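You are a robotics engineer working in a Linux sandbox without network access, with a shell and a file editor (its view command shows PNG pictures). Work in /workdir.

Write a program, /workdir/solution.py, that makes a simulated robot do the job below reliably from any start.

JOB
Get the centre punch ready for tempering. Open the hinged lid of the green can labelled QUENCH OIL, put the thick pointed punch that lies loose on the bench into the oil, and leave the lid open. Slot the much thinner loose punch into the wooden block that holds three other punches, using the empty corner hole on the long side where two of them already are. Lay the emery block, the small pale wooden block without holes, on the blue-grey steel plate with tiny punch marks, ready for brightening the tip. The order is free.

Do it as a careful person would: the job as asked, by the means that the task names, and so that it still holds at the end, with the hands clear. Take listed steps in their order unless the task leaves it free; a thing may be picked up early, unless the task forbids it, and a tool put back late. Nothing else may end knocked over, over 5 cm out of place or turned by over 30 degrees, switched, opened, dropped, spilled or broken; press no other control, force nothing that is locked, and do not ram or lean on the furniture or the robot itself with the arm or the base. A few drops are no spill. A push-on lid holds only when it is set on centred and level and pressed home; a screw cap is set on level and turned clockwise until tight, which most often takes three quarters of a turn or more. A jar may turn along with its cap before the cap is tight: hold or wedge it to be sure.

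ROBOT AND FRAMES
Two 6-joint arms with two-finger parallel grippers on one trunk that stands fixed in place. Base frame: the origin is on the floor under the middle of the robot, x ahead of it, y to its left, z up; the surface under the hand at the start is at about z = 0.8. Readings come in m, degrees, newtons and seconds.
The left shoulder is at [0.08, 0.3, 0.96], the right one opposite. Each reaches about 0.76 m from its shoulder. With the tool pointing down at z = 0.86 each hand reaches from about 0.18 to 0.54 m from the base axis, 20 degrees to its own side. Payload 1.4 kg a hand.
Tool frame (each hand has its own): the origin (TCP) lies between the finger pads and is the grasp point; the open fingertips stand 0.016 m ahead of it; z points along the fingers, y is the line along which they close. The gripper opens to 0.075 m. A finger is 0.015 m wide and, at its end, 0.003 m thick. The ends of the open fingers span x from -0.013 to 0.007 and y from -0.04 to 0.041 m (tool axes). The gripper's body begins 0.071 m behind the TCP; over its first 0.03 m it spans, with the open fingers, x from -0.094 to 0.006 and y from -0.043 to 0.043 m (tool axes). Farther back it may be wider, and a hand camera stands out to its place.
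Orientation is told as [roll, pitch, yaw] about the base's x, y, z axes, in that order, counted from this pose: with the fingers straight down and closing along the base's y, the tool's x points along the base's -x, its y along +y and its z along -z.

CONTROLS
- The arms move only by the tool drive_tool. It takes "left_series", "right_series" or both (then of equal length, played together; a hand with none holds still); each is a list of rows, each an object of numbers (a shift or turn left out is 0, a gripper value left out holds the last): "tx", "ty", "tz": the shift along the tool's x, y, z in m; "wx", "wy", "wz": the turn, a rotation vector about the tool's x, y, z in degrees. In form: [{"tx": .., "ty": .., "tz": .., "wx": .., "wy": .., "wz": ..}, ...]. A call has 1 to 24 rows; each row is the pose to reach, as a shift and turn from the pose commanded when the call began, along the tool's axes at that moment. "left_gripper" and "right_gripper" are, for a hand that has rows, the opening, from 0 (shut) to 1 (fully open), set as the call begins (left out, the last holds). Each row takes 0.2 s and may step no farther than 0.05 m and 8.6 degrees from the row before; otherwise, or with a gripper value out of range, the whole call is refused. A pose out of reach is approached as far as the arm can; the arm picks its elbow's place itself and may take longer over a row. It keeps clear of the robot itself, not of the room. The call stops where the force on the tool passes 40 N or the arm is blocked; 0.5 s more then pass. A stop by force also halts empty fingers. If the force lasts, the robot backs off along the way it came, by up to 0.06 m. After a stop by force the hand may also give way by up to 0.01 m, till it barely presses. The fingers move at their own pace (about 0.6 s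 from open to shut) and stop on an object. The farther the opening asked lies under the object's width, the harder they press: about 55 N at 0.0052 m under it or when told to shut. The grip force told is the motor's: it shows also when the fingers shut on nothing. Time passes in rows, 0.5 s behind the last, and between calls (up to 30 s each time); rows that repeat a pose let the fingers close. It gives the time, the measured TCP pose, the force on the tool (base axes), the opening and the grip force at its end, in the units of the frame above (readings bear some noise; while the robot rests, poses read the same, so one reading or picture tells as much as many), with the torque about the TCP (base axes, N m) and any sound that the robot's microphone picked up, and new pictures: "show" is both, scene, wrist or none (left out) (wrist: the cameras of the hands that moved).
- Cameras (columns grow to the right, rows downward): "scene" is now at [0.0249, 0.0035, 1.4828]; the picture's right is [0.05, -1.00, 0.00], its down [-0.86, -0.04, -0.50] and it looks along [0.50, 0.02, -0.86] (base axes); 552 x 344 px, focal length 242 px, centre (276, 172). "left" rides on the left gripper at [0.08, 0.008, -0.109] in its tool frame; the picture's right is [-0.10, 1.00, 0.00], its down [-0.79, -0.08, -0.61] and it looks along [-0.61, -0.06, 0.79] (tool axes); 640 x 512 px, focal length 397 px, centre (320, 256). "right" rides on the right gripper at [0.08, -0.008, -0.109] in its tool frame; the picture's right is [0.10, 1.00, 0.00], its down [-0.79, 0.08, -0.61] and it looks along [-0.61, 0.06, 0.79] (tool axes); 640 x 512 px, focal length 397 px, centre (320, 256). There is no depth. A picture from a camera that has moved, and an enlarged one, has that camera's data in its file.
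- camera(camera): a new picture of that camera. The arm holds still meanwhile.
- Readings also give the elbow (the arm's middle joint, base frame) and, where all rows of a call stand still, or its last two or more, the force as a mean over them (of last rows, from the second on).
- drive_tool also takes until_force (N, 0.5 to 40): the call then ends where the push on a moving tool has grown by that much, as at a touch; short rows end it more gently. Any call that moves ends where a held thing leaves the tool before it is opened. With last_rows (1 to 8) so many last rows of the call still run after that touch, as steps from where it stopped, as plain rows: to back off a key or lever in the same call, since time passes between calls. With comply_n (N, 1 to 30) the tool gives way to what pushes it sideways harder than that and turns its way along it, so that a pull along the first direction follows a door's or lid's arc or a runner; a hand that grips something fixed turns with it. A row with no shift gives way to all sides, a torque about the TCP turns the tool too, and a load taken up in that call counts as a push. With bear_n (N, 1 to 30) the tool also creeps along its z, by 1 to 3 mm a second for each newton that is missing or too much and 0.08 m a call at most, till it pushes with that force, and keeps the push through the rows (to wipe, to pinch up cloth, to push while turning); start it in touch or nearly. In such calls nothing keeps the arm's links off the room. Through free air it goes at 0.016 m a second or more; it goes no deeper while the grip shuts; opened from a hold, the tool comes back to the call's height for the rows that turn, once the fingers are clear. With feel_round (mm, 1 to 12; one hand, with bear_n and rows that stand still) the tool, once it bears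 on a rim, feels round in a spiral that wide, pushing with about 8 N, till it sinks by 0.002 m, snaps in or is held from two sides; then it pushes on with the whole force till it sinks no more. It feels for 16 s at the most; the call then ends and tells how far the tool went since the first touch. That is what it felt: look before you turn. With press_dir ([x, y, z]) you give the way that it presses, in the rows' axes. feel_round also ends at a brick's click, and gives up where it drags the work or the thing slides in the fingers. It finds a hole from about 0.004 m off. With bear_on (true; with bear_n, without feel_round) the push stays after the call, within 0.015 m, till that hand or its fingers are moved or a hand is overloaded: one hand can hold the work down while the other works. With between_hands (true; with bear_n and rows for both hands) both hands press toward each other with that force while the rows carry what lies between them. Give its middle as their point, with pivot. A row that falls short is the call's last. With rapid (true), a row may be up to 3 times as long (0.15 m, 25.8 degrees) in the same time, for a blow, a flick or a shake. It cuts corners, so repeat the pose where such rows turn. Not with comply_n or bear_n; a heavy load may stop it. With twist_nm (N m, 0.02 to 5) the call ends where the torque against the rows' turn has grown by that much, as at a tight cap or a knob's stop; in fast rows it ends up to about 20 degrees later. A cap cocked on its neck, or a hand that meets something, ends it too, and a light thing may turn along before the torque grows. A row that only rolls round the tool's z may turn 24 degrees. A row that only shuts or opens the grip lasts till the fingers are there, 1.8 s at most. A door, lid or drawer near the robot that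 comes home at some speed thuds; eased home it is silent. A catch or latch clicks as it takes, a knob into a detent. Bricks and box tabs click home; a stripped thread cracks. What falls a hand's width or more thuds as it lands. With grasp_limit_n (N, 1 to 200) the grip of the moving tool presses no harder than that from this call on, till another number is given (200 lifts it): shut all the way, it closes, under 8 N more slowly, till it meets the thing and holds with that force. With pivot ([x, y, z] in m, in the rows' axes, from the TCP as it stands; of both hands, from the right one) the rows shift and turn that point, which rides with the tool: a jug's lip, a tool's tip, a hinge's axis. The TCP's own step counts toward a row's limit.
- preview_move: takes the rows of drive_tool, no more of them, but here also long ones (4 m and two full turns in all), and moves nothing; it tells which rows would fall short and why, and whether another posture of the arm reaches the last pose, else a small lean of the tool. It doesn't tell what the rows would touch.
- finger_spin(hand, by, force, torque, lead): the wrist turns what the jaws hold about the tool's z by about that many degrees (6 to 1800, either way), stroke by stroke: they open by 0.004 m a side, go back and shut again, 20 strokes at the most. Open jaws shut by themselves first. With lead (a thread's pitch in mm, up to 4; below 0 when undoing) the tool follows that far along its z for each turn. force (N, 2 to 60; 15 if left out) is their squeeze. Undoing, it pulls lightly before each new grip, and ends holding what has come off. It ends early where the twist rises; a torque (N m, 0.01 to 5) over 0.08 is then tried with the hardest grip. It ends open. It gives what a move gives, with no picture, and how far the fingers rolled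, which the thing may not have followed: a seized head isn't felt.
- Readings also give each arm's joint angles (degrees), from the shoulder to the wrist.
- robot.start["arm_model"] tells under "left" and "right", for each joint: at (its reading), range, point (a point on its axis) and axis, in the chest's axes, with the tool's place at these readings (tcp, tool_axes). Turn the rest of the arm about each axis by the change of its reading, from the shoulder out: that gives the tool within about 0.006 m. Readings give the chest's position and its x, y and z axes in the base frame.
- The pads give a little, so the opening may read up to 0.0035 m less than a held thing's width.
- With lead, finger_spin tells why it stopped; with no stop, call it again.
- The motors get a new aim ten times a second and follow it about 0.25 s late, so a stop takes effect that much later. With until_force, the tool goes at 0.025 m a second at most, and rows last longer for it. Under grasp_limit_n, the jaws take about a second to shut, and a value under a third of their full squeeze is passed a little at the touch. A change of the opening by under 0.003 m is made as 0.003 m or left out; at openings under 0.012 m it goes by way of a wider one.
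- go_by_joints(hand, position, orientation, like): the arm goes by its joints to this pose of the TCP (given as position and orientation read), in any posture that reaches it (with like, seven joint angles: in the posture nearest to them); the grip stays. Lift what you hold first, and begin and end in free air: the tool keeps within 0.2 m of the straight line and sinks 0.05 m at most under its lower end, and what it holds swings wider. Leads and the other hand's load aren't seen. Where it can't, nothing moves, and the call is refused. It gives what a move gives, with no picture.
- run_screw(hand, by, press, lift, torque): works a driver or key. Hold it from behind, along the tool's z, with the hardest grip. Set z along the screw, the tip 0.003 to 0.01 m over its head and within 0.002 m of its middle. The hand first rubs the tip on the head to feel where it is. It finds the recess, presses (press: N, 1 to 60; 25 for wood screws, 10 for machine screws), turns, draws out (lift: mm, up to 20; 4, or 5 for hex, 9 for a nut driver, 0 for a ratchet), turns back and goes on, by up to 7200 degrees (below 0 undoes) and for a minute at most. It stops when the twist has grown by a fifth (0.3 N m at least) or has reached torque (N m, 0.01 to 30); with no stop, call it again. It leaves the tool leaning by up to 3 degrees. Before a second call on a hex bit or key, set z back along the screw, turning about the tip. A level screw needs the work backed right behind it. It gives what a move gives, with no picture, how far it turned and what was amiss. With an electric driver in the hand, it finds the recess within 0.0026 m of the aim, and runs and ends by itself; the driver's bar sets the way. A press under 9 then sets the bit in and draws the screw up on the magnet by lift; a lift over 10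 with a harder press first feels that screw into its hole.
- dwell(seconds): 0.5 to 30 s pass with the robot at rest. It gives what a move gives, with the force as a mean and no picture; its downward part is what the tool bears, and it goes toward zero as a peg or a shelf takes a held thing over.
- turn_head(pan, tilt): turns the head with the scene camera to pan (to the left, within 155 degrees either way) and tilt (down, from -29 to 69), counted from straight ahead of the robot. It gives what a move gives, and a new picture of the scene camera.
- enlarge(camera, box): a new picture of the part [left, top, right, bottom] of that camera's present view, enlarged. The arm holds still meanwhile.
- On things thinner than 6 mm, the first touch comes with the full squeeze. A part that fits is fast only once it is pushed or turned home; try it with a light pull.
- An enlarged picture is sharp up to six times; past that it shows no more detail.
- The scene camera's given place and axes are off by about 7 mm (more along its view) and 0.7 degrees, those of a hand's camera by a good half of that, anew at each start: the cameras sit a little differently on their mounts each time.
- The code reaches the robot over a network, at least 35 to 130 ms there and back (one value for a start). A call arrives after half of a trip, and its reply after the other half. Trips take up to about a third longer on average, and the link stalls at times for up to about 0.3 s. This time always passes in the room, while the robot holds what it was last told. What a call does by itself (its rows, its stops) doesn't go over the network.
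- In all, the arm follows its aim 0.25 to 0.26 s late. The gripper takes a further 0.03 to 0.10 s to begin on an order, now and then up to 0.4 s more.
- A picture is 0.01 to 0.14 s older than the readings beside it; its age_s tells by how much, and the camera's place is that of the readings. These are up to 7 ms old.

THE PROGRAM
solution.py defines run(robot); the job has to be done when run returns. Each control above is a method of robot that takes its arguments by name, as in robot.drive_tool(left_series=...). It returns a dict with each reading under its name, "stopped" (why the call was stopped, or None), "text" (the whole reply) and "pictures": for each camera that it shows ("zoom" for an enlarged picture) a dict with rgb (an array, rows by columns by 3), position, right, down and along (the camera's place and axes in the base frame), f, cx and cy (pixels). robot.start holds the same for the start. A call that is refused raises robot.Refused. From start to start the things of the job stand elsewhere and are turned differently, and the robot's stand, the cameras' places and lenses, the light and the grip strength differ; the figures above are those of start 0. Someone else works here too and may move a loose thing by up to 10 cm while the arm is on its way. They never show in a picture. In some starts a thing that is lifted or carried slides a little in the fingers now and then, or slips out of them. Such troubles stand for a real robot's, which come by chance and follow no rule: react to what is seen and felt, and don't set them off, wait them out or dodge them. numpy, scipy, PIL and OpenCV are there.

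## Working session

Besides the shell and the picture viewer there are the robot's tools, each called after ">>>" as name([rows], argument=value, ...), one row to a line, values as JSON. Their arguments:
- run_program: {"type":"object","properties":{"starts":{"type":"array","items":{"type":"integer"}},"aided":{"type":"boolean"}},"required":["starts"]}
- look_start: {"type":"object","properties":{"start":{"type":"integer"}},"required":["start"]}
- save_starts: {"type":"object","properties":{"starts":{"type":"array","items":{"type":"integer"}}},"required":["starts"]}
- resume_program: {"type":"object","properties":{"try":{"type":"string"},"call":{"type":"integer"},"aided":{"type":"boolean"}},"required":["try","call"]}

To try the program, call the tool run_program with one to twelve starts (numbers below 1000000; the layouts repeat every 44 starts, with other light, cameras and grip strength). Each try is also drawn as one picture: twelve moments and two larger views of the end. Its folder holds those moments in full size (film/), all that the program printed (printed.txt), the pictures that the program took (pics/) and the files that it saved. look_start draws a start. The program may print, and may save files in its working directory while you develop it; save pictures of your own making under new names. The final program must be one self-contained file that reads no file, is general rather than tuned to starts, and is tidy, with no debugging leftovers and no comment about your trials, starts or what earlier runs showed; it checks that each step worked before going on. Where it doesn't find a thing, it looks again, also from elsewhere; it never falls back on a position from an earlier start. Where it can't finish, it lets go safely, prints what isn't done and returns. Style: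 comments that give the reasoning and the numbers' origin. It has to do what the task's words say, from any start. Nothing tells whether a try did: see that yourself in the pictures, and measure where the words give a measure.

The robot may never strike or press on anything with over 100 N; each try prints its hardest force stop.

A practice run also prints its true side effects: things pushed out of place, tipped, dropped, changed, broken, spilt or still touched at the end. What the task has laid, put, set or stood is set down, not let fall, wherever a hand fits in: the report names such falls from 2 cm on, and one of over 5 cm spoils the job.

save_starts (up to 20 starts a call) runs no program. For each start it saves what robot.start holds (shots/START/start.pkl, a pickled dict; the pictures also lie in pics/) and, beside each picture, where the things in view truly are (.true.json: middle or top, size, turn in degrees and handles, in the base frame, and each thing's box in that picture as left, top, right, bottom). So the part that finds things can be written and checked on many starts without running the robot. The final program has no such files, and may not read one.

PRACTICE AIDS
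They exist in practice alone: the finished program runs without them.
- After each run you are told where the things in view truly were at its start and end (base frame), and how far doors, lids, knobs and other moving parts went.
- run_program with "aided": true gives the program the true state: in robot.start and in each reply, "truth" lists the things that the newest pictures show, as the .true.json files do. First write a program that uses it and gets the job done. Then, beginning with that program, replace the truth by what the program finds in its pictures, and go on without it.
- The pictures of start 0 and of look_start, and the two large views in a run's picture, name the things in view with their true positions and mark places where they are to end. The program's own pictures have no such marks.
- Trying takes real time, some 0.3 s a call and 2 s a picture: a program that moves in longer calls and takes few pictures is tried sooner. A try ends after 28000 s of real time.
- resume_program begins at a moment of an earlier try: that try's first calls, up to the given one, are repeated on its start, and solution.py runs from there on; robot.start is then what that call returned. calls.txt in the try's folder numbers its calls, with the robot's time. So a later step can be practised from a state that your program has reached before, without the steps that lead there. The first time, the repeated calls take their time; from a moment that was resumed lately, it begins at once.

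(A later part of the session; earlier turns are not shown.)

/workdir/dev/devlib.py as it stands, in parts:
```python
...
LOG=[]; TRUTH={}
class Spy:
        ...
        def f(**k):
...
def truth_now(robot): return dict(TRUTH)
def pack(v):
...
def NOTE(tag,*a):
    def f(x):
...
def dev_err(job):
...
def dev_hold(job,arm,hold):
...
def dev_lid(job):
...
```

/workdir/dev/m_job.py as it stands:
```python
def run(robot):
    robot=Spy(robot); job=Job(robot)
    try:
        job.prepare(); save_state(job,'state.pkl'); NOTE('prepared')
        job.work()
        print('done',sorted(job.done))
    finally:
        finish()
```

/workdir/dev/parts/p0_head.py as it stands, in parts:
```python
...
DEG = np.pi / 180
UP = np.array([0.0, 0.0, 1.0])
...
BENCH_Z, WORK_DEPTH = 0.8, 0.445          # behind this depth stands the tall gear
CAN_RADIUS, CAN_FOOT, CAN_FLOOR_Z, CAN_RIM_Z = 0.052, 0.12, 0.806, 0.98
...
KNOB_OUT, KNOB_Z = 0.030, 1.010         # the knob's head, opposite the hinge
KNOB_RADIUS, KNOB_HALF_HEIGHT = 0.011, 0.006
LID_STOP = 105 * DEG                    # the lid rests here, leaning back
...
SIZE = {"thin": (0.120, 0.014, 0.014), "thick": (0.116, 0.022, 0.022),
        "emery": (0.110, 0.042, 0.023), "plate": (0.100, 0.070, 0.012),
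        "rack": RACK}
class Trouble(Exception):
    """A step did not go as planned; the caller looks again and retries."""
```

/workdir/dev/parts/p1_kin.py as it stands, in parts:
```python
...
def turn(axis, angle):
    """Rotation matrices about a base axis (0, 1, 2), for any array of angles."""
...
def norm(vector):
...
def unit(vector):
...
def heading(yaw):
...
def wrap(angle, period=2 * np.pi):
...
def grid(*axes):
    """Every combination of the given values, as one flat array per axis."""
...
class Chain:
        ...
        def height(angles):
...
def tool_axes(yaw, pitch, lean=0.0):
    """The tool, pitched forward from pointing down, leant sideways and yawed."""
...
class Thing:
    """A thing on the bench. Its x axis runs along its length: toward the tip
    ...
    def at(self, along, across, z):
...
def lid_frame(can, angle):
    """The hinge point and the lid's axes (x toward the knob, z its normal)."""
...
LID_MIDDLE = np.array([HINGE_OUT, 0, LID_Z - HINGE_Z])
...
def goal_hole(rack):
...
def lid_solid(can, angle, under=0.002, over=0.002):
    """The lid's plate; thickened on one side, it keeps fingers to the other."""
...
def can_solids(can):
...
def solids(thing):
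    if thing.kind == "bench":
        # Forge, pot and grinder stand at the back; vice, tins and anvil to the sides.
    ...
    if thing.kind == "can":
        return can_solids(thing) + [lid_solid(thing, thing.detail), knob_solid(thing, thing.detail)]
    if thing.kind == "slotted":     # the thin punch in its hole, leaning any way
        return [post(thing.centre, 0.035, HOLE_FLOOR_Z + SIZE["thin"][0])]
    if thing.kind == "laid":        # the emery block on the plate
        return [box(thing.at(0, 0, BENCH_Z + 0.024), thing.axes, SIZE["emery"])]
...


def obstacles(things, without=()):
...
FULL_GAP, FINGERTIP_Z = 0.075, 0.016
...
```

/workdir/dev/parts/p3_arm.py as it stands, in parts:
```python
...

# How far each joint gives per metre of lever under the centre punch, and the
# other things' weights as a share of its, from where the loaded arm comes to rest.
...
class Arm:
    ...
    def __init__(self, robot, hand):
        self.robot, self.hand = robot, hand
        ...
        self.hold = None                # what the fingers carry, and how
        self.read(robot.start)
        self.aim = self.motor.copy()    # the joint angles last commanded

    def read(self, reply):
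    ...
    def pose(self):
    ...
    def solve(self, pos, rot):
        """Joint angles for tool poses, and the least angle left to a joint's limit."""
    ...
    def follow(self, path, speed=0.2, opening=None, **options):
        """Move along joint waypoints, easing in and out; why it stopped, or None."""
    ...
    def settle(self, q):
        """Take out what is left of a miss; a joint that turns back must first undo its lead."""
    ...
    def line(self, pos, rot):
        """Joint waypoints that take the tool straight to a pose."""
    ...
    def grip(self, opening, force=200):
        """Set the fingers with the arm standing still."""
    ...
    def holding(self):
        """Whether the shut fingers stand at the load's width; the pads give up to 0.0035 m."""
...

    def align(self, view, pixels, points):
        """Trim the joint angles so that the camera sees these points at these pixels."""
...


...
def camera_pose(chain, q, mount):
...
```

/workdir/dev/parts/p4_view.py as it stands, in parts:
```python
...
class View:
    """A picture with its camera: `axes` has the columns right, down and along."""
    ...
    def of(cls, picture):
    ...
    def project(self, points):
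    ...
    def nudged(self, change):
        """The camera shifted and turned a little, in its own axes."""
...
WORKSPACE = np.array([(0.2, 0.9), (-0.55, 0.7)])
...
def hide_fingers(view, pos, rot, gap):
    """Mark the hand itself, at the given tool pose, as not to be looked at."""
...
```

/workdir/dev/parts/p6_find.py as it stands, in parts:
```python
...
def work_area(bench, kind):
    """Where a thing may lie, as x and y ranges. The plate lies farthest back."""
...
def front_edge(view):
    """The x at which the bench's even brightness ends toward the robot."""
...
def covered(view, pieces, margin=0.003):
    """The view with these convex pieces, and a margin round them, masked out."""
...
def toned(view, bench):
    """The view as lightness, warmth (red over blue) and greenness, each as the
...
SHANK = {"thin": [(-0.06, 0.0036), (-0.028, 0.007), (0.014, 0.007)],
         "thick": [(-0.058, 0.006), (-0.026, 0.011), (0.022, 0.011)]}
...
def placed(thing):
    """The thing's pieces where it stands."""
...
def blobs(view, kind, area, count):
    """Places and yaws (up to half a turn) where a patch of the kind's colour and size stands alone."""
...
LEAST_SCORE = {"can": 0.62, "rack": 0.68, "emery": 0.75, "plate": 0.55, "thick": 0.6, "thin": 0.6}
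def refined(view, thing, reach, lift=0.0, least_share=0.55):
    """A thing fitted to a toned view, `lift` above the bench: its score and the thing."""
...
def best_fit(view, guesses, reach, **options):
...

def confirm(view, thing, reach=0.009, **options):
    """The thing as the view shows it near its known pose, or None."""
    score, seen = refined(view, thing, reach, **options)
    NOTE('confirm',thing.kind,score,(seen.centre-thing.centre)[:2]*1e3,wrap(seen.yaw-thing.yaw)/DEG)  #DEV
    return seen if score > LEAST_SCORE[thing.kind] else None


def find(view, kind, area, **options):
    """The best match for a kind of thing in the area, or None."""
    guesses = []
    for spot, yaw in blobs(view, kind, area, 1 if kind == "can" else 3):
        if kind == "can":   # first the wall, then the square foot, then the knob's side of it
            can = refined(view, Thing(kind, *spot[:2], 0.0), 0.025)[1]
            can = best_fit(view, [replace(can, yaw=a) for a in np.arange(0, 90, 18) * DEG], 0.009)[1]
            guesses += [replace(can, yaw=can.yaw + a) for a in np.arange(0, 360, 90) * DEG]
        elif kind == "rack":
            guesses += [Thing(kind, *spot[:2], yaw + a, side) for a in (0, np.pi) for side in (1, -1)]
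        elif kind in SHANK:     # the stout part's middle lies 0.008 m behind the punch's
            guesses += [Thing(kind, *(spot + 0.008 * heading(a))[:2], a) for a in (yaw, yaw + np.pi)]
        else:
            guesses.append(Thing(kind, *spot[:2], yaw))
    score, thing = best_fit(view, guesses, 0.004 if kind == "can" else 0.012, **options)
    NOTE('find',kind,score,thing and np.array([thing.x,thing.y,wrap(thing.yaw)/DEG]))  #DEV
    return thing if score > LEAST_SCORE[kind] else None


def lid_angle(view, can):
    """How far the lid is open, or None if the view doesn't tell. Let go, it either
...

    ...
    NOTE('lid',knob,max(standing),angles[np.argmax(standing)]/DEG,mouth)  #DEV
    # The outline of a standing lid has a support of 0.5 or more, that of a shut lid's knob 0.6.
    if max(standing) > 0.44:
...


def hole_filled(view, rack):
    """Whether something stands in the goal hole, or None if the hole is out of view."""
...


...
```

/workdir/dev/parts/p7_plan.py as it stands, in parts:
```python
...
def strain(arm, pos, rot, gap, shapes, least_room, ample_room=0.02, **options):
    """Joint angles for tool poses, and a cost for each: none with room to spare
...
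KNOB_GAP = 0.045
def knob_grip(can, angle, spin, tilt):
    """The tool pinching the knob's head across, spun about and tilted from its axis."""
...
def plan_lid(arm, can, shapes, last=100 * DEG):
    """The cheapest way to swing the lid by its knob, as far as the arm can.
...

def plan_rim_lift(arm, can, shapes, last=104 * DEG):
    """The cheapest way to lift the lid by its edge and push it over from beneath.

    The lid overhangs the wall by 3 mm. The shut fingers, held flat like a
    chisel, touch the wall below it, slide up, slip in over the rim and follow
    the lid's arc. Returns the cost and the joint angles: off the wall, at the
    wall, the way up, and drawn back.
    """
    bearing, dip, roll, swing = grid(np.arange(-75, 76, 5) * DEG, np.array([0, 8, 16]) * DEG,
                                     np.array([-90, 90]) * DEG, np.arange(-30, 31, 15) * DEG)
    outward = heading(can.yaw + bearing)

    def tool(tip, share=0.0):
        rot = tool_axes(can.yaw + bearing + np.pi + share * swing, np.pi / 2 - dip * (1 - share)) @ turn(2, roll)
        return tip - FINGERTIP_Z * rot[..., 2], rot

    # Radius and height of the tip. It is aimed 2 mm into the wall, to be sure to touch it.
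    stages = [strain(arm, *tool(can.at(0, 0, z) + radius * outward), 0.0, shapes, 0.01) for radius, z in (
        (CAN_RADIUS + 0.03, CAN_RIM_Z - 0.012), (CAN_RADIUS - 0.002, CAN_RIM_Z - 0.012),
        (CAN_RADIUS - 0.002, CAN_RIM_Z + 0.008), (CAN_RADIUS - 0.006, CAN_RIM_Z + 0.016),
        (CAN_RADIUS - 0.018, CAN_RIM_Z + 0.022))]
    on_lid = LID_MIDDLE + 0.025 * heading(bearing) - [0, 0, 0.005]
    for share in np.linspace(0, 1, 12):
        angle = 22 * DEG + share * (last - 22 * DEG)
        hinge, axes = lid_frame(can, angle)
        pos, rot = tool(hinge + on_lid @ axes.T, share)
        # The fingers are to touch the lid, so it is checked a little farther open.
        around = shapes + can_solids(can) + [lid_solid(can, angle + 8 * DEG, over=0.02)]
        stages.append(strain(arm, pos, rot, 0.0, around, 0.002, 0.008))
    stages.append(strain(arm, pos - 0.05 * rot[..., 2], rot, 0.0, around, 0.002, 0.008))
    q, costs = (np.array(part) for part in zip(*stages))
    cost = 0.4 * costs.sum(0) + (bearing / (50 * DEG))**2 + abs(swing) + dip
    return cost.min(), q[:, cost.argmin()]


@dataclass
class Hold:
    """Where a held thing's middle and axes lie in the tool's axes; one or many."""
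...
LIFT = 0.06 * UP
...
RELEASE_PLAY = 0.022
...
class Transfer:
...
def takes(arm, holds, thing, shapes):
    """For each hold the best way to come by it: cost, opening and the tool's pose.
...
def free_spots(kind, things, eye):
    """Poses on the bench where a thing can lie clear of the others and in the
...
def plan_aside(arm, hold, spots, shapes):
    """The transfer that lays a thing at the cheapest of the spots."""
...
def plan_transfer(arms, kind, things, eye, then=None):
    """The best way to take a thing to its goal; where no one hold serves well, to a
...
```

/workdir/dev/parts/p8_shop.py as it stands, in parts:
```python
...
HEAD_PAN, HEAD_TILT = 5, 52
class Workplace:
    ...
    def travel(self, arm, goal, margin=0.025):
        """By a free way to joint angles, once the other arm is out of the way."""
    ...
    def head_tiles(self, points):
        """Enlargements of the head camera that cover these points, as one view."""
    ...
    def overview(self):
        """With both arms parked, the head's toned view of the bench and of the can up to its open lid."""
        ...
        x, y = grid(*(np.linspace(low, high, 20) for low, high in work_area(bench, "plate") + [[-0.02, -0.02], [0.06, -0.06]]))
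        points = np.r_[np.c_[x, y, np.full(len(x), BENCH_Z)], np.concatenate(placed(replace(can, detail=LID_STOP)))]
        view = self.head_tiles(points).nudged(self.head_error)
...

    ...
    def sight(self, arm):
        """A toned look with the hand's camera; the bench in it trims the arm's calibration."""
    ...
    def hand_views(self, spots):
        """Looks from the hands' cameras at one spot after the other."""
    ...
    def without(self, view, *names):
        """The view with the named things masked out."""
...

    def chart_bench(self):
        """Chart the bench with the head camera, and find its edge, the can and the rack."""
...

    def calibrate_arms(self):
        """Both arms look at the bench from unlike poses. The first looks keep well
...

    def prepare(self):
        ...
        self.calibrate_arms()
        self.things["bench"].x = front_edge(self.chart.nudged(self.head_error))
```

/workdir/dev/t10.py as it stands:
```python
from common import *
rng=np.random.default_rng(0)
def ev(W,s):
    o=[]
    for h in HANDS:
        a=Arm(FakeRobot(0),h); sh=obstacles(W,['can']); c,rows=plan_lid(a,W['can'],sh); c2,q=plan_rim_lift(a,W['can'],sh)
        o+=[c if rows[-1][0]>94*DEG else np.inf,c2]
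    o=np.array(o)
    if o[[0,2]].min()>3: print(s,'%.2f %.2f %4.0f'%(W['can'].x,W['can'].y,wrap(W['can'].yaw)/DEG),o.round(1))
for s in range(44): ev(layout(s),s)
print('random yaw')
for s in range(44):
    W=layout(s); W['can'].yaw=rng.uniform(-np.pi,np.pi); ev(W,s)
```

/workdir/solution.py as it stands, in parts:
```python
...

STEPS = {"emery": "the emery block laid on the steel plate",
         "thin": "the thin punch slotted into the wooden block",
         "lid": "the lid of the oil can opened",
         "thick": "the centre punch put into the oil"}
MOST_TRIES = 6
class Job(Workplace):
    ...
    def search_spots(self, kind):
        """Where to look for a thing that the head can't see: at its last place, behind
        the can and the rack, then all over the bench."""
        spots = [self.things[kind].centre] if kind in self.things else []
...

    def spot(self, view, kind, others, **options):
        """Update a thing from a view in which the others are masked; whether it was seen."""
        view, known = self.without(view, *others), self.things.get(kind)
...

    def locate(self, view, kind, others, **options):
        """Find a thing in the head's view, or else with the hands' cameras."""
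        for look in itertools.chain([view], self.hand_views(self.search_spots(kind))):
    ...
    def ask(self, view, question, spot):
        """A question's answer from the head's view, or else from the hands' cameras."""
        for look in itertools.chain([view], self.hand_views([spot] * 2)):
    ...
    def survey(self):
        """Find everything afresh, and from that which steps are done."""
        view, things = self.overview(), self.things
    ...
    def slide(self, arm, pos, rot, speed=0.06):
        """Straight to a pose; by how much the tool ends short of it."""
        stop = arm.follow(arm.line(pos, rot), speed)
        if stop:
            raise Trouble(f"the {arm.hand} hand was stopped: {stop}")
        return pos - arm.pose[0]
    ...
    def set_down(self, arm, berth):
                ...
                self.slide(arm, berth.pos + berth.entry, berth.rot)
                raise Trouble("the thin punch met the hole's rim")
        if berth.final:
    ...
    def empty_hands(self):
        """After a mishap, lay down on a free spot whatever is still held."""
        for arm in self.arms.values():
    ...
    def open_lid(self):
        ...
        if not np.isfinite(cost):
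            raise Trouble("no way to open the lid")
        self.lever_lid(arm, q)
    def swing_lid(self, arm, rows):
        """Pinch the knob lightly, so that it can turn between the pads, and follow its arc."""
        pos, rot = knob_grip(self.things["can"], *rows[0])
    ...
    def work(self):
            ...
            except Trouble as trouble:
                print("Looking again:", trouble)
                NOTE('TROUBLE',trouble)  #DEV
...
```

```bash
cd /workdir/dev; python3 - <<'E'
p='parts/p6_find.py'; s=open(p).read()
a=s.index('def confirm('); b=s.index('def lid_angle(')
s=s[:a]+'''def confirm(view, thing, reach=0.009, **options):
    """The thing as the view shows it near its known pose, or None."""
    score, seen = max((refined(view, thing, r, **options) for r in (reach / 2, reach, 2 * reach)), key=lambda f: f[0])
    NOTE('confirm',thing.kind,score,(seen.centre-thing.centre)[:2]*1e3,wrap(seen.yaw-thing.yaw)/DEG)  #DEV
    return seen if score > LEAST_SCORE[thing.kind] else None


def find(view, kind, area, known=None, **options):
    """The best match for a kind of thing, in the area or where it was known to be, or None."""
    guesses = [replace(known, kind=kind)] if known else []
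    for spot, yaw in blobs(view, kind, area, 1 if kind == "can" else 3):
        if kind == "can":   # first the wall, then the square foot, then the knob's side of it
            can = refined(view, Thing(kind, *spot[:2], 0.0), 0.025)[1]
            can = best_fit(view, [replace(can, yaw=a) for a in np.arange(0, 90, 18) * DEG], 0.009)[1]
            guesses += [replace(can, yaw=can.yaw + a) for a in np.arange(0, 360, 90) * DEG]
        elif kind == "rack":
            guesses += [Thing(kind, *spot[:2], yaw + a, side) for a in (0, np.pi) for side in (1, -1)]
        elif kind in SHANK:     # the stout part's middle lies 0.008 m behind the punch's
            guesses += [Thing(kind, *(spot + 0.008 * heading(a))[:2], a) for a in (yaw, yaw + np.pi)]
        else:
            guesses.append(Thing(kind, *spot[:2], yaw))
    score, thing = best_fit(view, guesses, 0.004 if kind == "can" else 0.012, **options)
    NOTE('find',kind,score,thing and np.array([thing.x,thing.y,wrap(thing.yaw)/DEG]))  #DEV
    return thing if score > LEAST_SCORE[kind] else None


'''+s[b:]
a=s.index("    # The outline of a standing lid has"); b=s.index('def hole_filled(')
s=s[:a]+'''    # A shut lid is nearly as light as the bench (-0.1 to -0.3) and its knob has a support
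    # of 0.6. The oil, or a standing lid before it, is dark (-0.7 or less); that lid's support is 0.5.
    if mouth > -0.47:
        return 0.0 if knob > 0.45 else None
    return angles[np.argmax(standing)] if max(standing) > 0.4 else None


'''+s[b:]
open(p,'w').write(s)

p='parts/p3_arm.py'; s=open(p).read()
s=s.replace('''        self.read(robot.start)
''','''        self.lens = View.of(robot.start["pictures"][hand])
        self.read(robot.start)
''')
s=s.replace('''    def align(self''','''    def share_in_view(self, q, points):
        """The share of the points that the camera would see, above the gripper's body."""
        position, axes = camera_pose(self.chain, q, self.mount)
        pixels = replace(self.lens, position=position, axes=axes).project(points)
        return ((pixels > 5) & (pixels < 2 * self.lens.centre * [1, 0.8])).all(-1).mean()

    def align(self''')
open(p,'w').write(s)

p='parts/p8_shop.py'; s=open(p).read()
s=s.replace('''np.concatenate(placed(replace(can, detail=LID_STOP)))]''','''np.concatenate(placed(replace(can, detail=0.0))),
                       np.concatenate(placed(replace(can, detail=LID_STOP)))]''')
a=s.index('    def chart_bench('); b=s.index('    def calibrate_arms(')
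s=s[:a]+'''    def read_chart(self):
        """Find the bench's edge, the can and the rack on the chart; whether all were there."""
        chart = self.chart.nudged(self.head_error)
        bench = Thing("bench", front_edge(chart), WORKSPACE[1].mean(), 0.0, np.ptp(WORKSPACE[1]) / 2)
        view = toned(chart, bench)
        can = find(view, "can", work_area(bench, "can"))
        rack = can and find(covered(view, placed(can)), "rack", work_area(bench, "rack"))
        if rack:
            # The bench is free from 0.75 m to the rack's right to 0.29 m to its left.
            self.things = {"bench": replace(bench, y=rack.y - 0.23, detail=0.52), "can": can, "rack": rack}
        return bool(rack)

    def chart_bench(self):
        """Chart the bench with the head camera, turning it if the can or the rack is not in sight."""
        x, y, z = grid(np.arange(0.25, 0.86, 0.03), np.arange(-0.45, 0.65, 0.03), [BENCH_Z, KNOB_Z])
        wanted = (z == BENCH_Z) | ((x > 0.4) & (x < 0.8) & (y > -0.15) & (y < 0.55))
        for pan in (HEAD_PAN, HEAD_PAN + 15, HEAD_PAN - 15):
            self.head = View.of(self.robot.turn_head(pan=pan, tilt=HEAD_TILT)["pictures"]["scene"])
            self.chart = self.head_tiles(np.c_[x, y, z][wanted])
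            LOG.append(('chart',pack(self.chart),dict(TRUTH)))  #DEV
            if self.read_chart():
                return
        raise Trouble("the can and the rack are not to be seen")

'''+s[b:]
s=s.replace('''        self.things["bench"].x = front_edge(self.chart.nudged(self.head_error))
''','''        self.read_chart()
''')
open(p,'w').write(s)

p='parts/p7_plan.py'; s=open(p).read()
a=s.index('def plan_rim_lift('); b=s.index('@dataclass\nclass Hold')
s=s[:a]+'''def plan_rim_lift(arm, can, shapes, last=104 * DEG):
    """The cheapest way to lift the lid by its edge and push it over from beneath.

    The lid overhangs the wall by 3 mm. The shut fingers, held flat like a
    chisel, touch the wall below it, slide up, slip in over the rim and follow
    the lid's arc. Returns the cost and the tool's poses: off the wall, at the
    wall, lifting, two steps in, along the arc, and drawn back.
    """
    bearing, dip, roll, swing = grid(np.arange(-75, 76, 5) * DEG, np.array([0, 8, 16]) * DEG,
                                     np.array([-90, 90]) * DEG, np.arange(-30, 31, 15) * DEG)
    outward = heading(can.yaw + bearing)

    def tool(tip, share=0.0):
        rot = tool_axes(can.yaw + bearing + np.pi + share * swing, np.pi / 2 - dip * (1 - share)) @ turn(2, roll)
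        return tip - FINGERTIP_Z * rot[..., 2], rot

    # The tip's distance from the wall and its height over the rim. It is aimed
    # into the wall to keep in touch, and high as the lid weighs it down by 7 mm.
    poses = [tool(can.at(0, 0, CAN_RIM_Z + up) + (CAN_RADIUS + out) * outward) for out, up in (
        (0.03, -0.014), (0.0, -0.014), (-0.002, 0.017), (-0.007, 0.023), (-0.018, 0.029))]
    costs = [strain(arm, *pose, 0.0, shapes, 0.01)[1] for pose in poses]
    on_lid = LID_MIDDLE + 0.025 * heading(bearing) - [0, 0, 0.005]
    for share in np.linspace(0, 1, 12):
        angle = 24 * DEG + share * (last - 24 * DEG)
        hinge, axes = lid_frame(can, angle)
        poses.append(tool(hinge + on_lid @ axes.T, share))
        # The fingers are to touch the lid, so it is checked a little farther open.
        around = shapes + can_solids(can) + [lid_solid(can, angle + 8 * DEG, over=0.02)]
        costs.append(strain(arm, *poses[-1], 0.0, around, 0.002, 0.008)[1])
    pos, rot = poses[-1]
    poses.append((pos - 0.05 * rot[..., 2], rot))
    costs.append(strain(arm, *poses[-1], 0.0, around, 0.002, 0.008)[1])
    cost = 0.4 * np.sum(costs, 0) + (bearing / (50 * DEG))**2 + abs(swing) + dip
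    return cost.min(), [np.array(part)[:, cost.argmin()] for part in zip(*poses)]


'''+s[b:]
open(p,'w').write(s)
E
cat > parts/p9_job.py <<'E'
# ------------------------------------------------------------------- the job

STEPS = {"emery": "the emery block laid on the steel plate",
         "thin": "the thin punch slotted into the wooden block",
         "lid": "the lid of the oil can opened",
         "thick": "the centre punch put into the oil"}
NAMES = {"emery": "emery block", "thin": "thin punch", "thick": "centre punch"}
MOST_TRIES = 9


class Job(Workplace):
    def __init__(self, robot):
        super().__init__(robot)
        self.done = set()
        self.released = set()       # things that have been lowered to their goals
        self.doubted = {}           # where things lay that a hand's camera failed to confirm

    # What the bench shows

    def search_spots(self, kind):
        """Where to look for a thing that the head can't see: at its last place, behind
        the can and the rack, then all over the bench."""
        spots = [self.things[kind].centre] if kind in self.things else []
        for name, behind in (("can", 0.13), ("can", 0.2), ("rack", 0.12)):
            foot = self.things[name].at(0, 0, BENCH_Z)
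            spots.append(foot + behind * unit((foot - self.head.position) * [1, 1, 0]))
        bench = self.things["bench"]
        return spots + [bench.at(x, y, BENCH_Z) for x in (0.3, 0.1) for y in (-0.3, -0.1, 0.1, 0.3)]

    def spot(self, view, kind, others, **options):
        """Update a thing from a view in which the others are masked; whether it was seen."""
        seen = find(self.without(view, *others), kind, work_area(self.things["bench"], kind),
                    self.things.get(kind), **options)
        if seen:
            self.things[kind] = seen
        return bool(seen)

    def locate(self, view, kind, others, **options):
        """Find a thing in the head's view, or else with the hands' cameras."""
        for look in itertools.chain([view], self.hand_views(self.search_spots(kind))):
            if self.spot(look, kind, others, **options):
                return look
        self.things.pop(kind, None)
        return None

    def ask(self, view, question, spot):
        """A question's answer from the head's view, or else from the hands' cameras."""
        for look in itertools.chain([view], self.hand_views([spot] * 2)):
            answer = question(look)
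            if answer is not None:
                return answer
        return None

    def survey(self):
        """Find everything afresh, and from that which steps are done."""
        view, things = self.overview(), self.things
        self.done = set()
        can = things["can"] = confirm(view, things["can"], 0.012) or things["can"]
        angle = self.ask(view, lambda look: lid_angle(look, can), can.centre)
        if angle is not None:
            can.detail = angle
        if can.detail > 85 * DEG:
            self.done.add("lid")
        self.spot(view, "rack", ["can"])
        rack = things["rack"]

        look = self.locate(view, "emery", ["can", "rack"])
        if look and "emery" in self.released and self.spot(look, "plate", ["can", "rack", "emery"], least_share=0.2):
            on_plate = confirm(self.without(look, "can", "rack"), things["emery"], 0.012, lift=SIZE["plate"][2])
            # It rests flat with its middle at least 0.012 m inside the plate's edges.
            if on_plate and (abs((on_plate.centre - things["plate"].centre) @ things["plate"].axes)[:2]
                             < np.array(SIZE["plate"][:2]) / 2 - 0.012).all():
                things["emery"] = replace(on_plate, kind="laid")
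                self.done.add("emery")
        else:
            self.locate(view, "plate", ["can", "rack", "emery"])

        fixed = ["can", "rack", "plate"]
        if "thin" in self.released and self.ask(view, lambda look: hole_filled(self.without(look, "can"), rack), rack.centre):
            things["thin"] = Thing("slotted", *goal_hole(rack)[:2], 0.0)
            self.done.add("thin")
        # In the oil the centre punch can't be seen; it is there if it went in and is not on the bench.
        if "thick" not in self.released:
            self.locate(view, "thick", fixed)
        elif not self.spot(view, "thick", fixed + ["thin"]):
            self.done.add("thick")
        if "thin" not in self.done:
            self.locate(view, "thin", fixed + ["thick"])
        NOTE('survey',sorted(self.done),dev_err(self))  #DEV

    # Taking and setting down

    def slide(self, arm, pos, rot, speed=0.06, **options):
        """Straight to a pose; by how much the tool ends short of it."""
        stop = arm.follow(arm.line(pos, rot), speed, **options)
        if stop:
            raise Trouble(f"the {arm.hand} hand was stopped: {stop}")
        return pos - arm.pose[0]

    def place_exactly(self, arm, pos, rot, speed=0.06):
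        self.slide(arm, pos, rot, speed)
        arm.settle(arm.solve(pos, rot)[0])

    def way_to_take(self, arm, hold):
        cost, gap, pos, rot = (part[0] for part in takes(
            arm, hold[None], self.things[hold.kind], obstacles(self.things, without=[hold.kind])))
        if not np.isfinite(cost):
            raise Trouble(f"the {NAMES[hold.kind]} lies otherwise than planned")
        return gap, pos, rot

    def recheck(self, arm, kind, view):
        """Update a thing from the hand that is about to take it. If it is gone, the
        head must look again; where that finds it unmoved, the head is trusted."""
        thing = self.things[kind]
        others = [name for name in ("can", "rack", "thick", "thin") if name != kind]
        seen = confirm(self.without(view, *others), thing, 0.006, least_share=0.25)
        share = arm.share_in_view(arm.q, np.concatenate(placed(thing)))
        NOTE('share',share)  #DEV
        if seen and share > 0.7:
            self.things[kind] = seen
        elif not seen and share > 0.45 and norm(self.doubted.get(kind, np.inf) - thing.centre) > 0.008:
            self.doubted[kind] = thing.centre
            raise Trouble(f"the {NAMES[kind]} is not where it was")

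    def take(self, arm, hold):
        kind = hold.kind
        gap, pos, rot = self.way_to_take(arm, hold)
        # Hover where the camera sees the whole thing: higher up, and to the camera's side.
        up, aside = grid([0.0, 0.02, 0.04], np.arange(0, 0.1, 0.015))
        hovers = pos + LIFT + np.outer(up, UP) + np.outer(aside, unit(rot[:, 0] * [1, 1, 0]))
        q, cost = strain(arm, hovers, np.tile(rot, (len(up), 1, 1)), gap, obstacles(self.things), 0.003)
        shares = np.array([arm.share_in_view(pose, np.concatenate(placed(self.things[kind]))) for pose in q])
        arm.grip(gap)
        self.travel(arm, q[(cost - 4 * shares + 2 * aside - 2 * up).argmin()])
        self.recheck(arm, kind, self.sight(arm))
        gap, pos, rot = self.way_to_take(arm, hold)
        self.slide(arm, pos + LIFT, rot, 0.08, opening=gap)
        # A last look with the fingertips just over the thing's height.
        self.place_exactly(arm, pos + 0.027 * UP, rot)
        before = self.things[kind].centre
        view=arm.look(); LOG.append(('near',arm.hand,pack(view),truth_now(self.robot),{k:dict(vars(t)) for k,t in self.things.items()},kind,arm.pose,arm.gap))  #DEV
        self.recheck(arm, kind, toned(hide_fingers(arm.look(), *arm.pose, arm.gap), self.things["bench"]))
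        if norm(self.things[kind].centre - before) > 0.004:
            _, pos, rot = self.way_to_take(arm, hold)
            self.place_exactly(arm, pos + 0.027 * UP, rot)
        short = self.slide(arm, pos, rot, 0.04)
        NOTE('take',kind,arm.hand,short*1e3,gap)  #DEV
        if norm(short) > 0.008:
            self.slide(arm, pos + LIFT, rot)
            raise Trouble(f"the fingers did not get down to the {NAMES[kind]}")
        arm.grip(0.0)
        arm.hold = hold
        self.dev_check(arm,'grip')  #DEV
        if not arm.holding():
            self.let_go(arm, gap)
            self.slide(arm, pos + LIFT, rot)
            raise Trouble(f"the fingers missed the {NAMES[kind]}")
        self.slide(arm, pos + LIFT, rot)

    def let_go(self, arm, opening):
        arm.grip(opening)
        arm.hold = None

    def dev_check(self,arm,tag):  #DEV
        hold=arm.hold; view=arm.look(); pos,rot=arm.pose  #DEV
        NOTE('hold',tag,arm.gap,dev_hold(self,arm,hold))  #DEV
        LOG.append(('hold',arm.hand,pack(view),truth_now(self.robot),arm.pose,hold.kind,hold.centre,hold.axes,tag,None,{k:dict(vars(t)) for k,t in self.things.items()}))  #DEV

    def check_hold(self, arm, tag):
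        if not arm.holding():
            raise Trouble(f"the {NAMES[arm.hold.kind]} slipped from the fingers")
        self.dev_check(arm,tag)  #DEV

    def find_hole(self, arm, berth):
        """Put the thin punch's end 0.012 m into the hole, and return the berth as it then is.
        If it meets the rim, the hand stays behind. A punch that has slid in the
        fingers is off along the pads, so that is the way to try next."""
        along_pads = unit(np.cross(berth.rot[:, 1], UP))
        for shift in (0, 0.011, -0.011):
            above = berth.pos + berth.entry + shift * along_pads
            if shift:
                self.place_exactly(arm, above, berth.rot)
            short = self.slide(arm, above - 0.032 * unit(berth.entry), berth.rot, 0.03)
            NOTE('enter',short*1e3,arm.force)  #DEV
            if short[2] > -0.007:
                return replace(berth, pos=berth.pos + shift * along_pads)
            self.slide(arm, above, berth.rot)
        raise Trouble("the thin punch met the hole's rim")

    def set_down(self, arm, berth):
        kind = arm.hold.kind
        self.travel(arm, arm.solve(berth.pos + berth.entry, berth.rot)[0])
        arm.settle(arm.solve(berth.pos + berth.entry, berth.rot)[0])
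        self.check_hold(arm, 'entry')
        if berth.final:
            berth = self.find_hole(arm, berth) if kind == "thin" else berth
            self.released.add(kind)
        short = self.slide(arm, berth.pos, berth.rot, 0.04)
        NOTE('put',kind,berth.final,short*1e3,arm.force,dev_hold(self,arm,arm.hold))  #DEV
        axes = berth.rot @ arm.hold.axes
        rests_as = {"emery": "laid", "thin": "slotted"}.get(kind) if berth.final else kind
        self.things[kind] = Thing(rests_as, *(berth.pos + berth.rot @ arm.hold.centre)[:2], np.arctan2(axes[1, 0], axes[0, 0]))
        if not rests_as:
            del self.things[kind]
        self.let_go(arm, SIZE[kind][1] + RELEASE_PLAY)
        self.slide(arm, berth.pos + berth.exit, berth.rot)

    def plan(self, kind, things, then=None):
        if kind not in things or (kind == "emery" and "plate" not in things):
            return Transfer(np.inf)
        return plan_transfer(self.arms.values(), kind, things, self.head.position, then)

    def move(self, kind, transfer):
        if not transfer.arm:
            raise Trouble(f"the {NAMES[kind]} is not to be found, or there is no way to move it")
        NOTE('plan',kind,transfer.arm.hand,transfer.cost,transfer.berth.final)  #DEV
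        self.take(transfer.arm, transfer.hold)
        self.check_hold(transfer.arm, 'lift')
        self.set_down(transfer.arm, transfer.berth)

    def empty_hands(self):
        """After a mishap, lay down on a free spot whatever is still held."""
        for arm in self.arms.values():
            if arm.hold and arm.holding():
                spots = free_spots(arm.hold.kind, self.things, self.head.position)
                aside = plan_aside(arm, arm.hold, spots, self.around(arm))
                if not aside.arm:
                    raise Trouble(f"no place to lay the {NAMES[arm.hold.kind]} down")
                self.set_down(arm, aside.berth)
            elif arm.hold:
                self.things.pop(arm.hold.kind, None)
                self.let_go(arm, KNOB_GAP)

    # The lid

    def open_lid(self):
        can, others = self.things["can"], obstacles(self.things, without=["can"])
        # The centre punch is first moved if the open lid would bar the way to it.
        opened = {**self.things, "can": replace(can, detail=LID_STOP)}
        if not self.plan("thick", opened).arm:
            aside = self.plan("thick", self.things, opened)
            if aside.arm:
                return self.move("thick", aside)
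        by_knob = [(*plan_lid(arm, can, others), arm) for arm in self.arms.values()]
        by_knob = [plan for plan in by_knob if plan[1][-1, 0] > 99 * DEG]
        if by_knob:
            _, rows, arm = min(by_knob, key=lambda plan: plan[0])
            return self.swing_lid(arm, rows)
        others = obstacles(self.things, without=["can", "bench"])
        cost, poses, arm = min([(*plan_rim_lift(arm, can, others), arm) for arm in self.arms.values()], key=lambda plan: plan[0])
        if not np.isfinite(cost):
            raise Trouble("no way to open the lid")
        return self.lever_lid(arm, *poses)

    def swing_lid(self, arm, rows):
        """Pinch the knob lightly, so that it can turn between the pads, and follow its arc."""
        can = self.things["can"]
        steps = np.arange(0, len(rows) - 0.9, 0.5)
        pos, rot = knob_grip(can, *(np.interp(steps, np.arange(len(rows)), column) for column in rows.T))
        arm.grip(KNOB_GAP)
        self.travel(arm, arm.solve(pos[0] - 0.04 * rot[0, :, 2], rot[0])[0])
        self.place_exactly(arm, pos[0] - 0.02 * rot[0, :, 2], rot[0])
        self.place_exactly(arm, pos[0], rot[0], 0.04)
        arm.grip(0.0, force=8)
        NOTE('knob',arm.hand,arm.gap,(arm.pose[0]-pos[0])*1e3)  #DEV
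        if abs(arm.gap - 2 * KNOB_RADIUS) < 0.004 and not arm.follow(arm.solve(pos, rot)[0][1:], 0.05):
            can.detail = LID_STOP
        NOTE('swung',arm.gap,(arm.pose[0]-pos[-1])*1e3,arm.force,dev_lid(self))  #DEV
        arm.grip(KNOB_GAP)
        pos, rot = arm.pose
        self.slide(arm, pos - 0.04 * rot[:, 2], rot)

    def lever_lid(self, arm, pos, rot):
        """Feel for the can's wall, lift the lid's edge till the fingers are over the rim, and push it open."""
        inward = unit(pos[1] - pos[0])
        arm.grip(0.0)
        self.travel(arm, arm.solve(pos[0], rot[0])[0])
        self.place_exactly(arm, pos[1] - 0.012 * inward, rot[1])
        # Aimed 6 mm into the wall, the soft arm presses with a few newtons only.
        self.slide(arm, pos[1] + 0.006 * inward, rot[1], 0.02)
        NOTE('wall',(arm.pose[0]-pos[1])@inward*1e3,arm.force)  #DEV
        pos = pos + (arm.pose[0] - pos[1]) @ inward * inward
        for _ in range(2):
            short = self.slide(arm, pos[2], rot[2], 0.03)
            NOTE('lever up',short*1e3,arm.force,dev_lid(self))  #DEV
            if short[2] < 0.01:
                break
            pos[2:5] += (short[2] - 0.008) * UP
        short = self.slide(arm, pos[3], rot[3], 0.03)
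        NOTE('lever in',short*1e3,arm.force,dev_lid(self))  #DEV
        if short @ inward > 0.006 or short[2] > 0.018:
            self.slide(arm, pos[0], rot[0])
            raise Trouble("the fingers did not get under the lid")
        if not arm.follow(arm.solve(pos, rot)[0][4:-1], 0.04):
            self.things["can"].detail = LID_STOP
        NOTE('lever end',(pos[-2]-arm.pose[0])*1e3,arm.force,dev_lid(self))  #DEV
        self.slide(arm, pos[-1], rot[-1])

    # The whole

    def next_step(self, tries):
        """The steps take turns of three tries. The open lid can stand in the way,
        so it and the centre punch wait for two turns of the others."""
        ready = [step for step in STEPS if step not in self.done and tries[step] < MOST_TRIES
                 and (step != "thick" or "lid" in self.done)]
        return min(ready, key=lambda step: tries[step] // 3 + 1.5 * (step in ("lid", "thick")), default=None)

    def work(self):
        """Look, do a step, and look again, till nothing is left to try."""
        tries = dict.fromkeys(STEPS, 0)
        for _ in range(len(STEPS) * MOST_TRIES):
            try:
                self.empty_hands()
                self.survey()
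                step = self.next_step(tries)
                if not step:
                    return
                tries[step] += 1
                if step == "lid":
                    self.open_lid()
                else:
                    self.move(step, self.plan(step, self.things))
            except Trouble as trouble:
                print("Looking again:", trouble)
                NOTE('TROUBLE',trouble)  #DEV
E
sed -i 's/c2,q=plan_rim_lift/c2,_=plan_rim_lift/' t10.py; ./build.sh m_job.py; python3 t10.py 2>&1 | tr '\n' ';' | sed 's/  */ /g' | cut -c1-500
cat > n.sh <<'E'
#!/bin/sh
# short notes of runs
for r in "$@"; do echo "== $r"; grep "${G:- hold \| put \| enter \|TROUBLE\| lever\| swung\| wall }" /workdir/runs/$r/notes.txt | sed 's/ yaw\/tilt//; s/true err/T/; s/model elev //; s/\([0-9]\)\.\([] ]\)/\1\2/g; s/\([0-9]\)\.0 /\1 /g; s/\[ */[/g; s/  */ /g' | awk '{ if ($2=="hold") { s=$0; sub(/.* T /,"",s); printf "%s %s | ", substr($3,1,1),s } else print $0 }' | cut -c1-260; done
E
```

```text
2 0.74 0.08 -131 [inf 0.2 inf inf];16 0.56 0.09 -178 [inf 0. inf 0.];17 0.45 0.21 -16 [3.2 inf 3.1 2.7];18 0.61 0.10 -180 [inf 0. inf 0.];24 0.63 0.11 168 [inf 0. inf 0.];26 0.58 0.12 -178 [inf 0. inf 0.];29 0.61 0.03 -168 [inf 0. inf 0.];31 0.71 0.10 100 [inf 2.3 inf inf];34 0.56 0.10 177 [inf 0. inf 0.];35 0.61 0.19 179 [inf 0. inf 0.9];37 0.58 0.07 175 [inf 0. inf 0.];random yaw;2 0.74 0.08 -165 [inf 0.2 inf inf];3 0.62 0.08 -174 [inf 0. inf 0.];5 0.59 0.10 149 [inf 0.1 inf 0.2];9 0.61 0.11 1
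```

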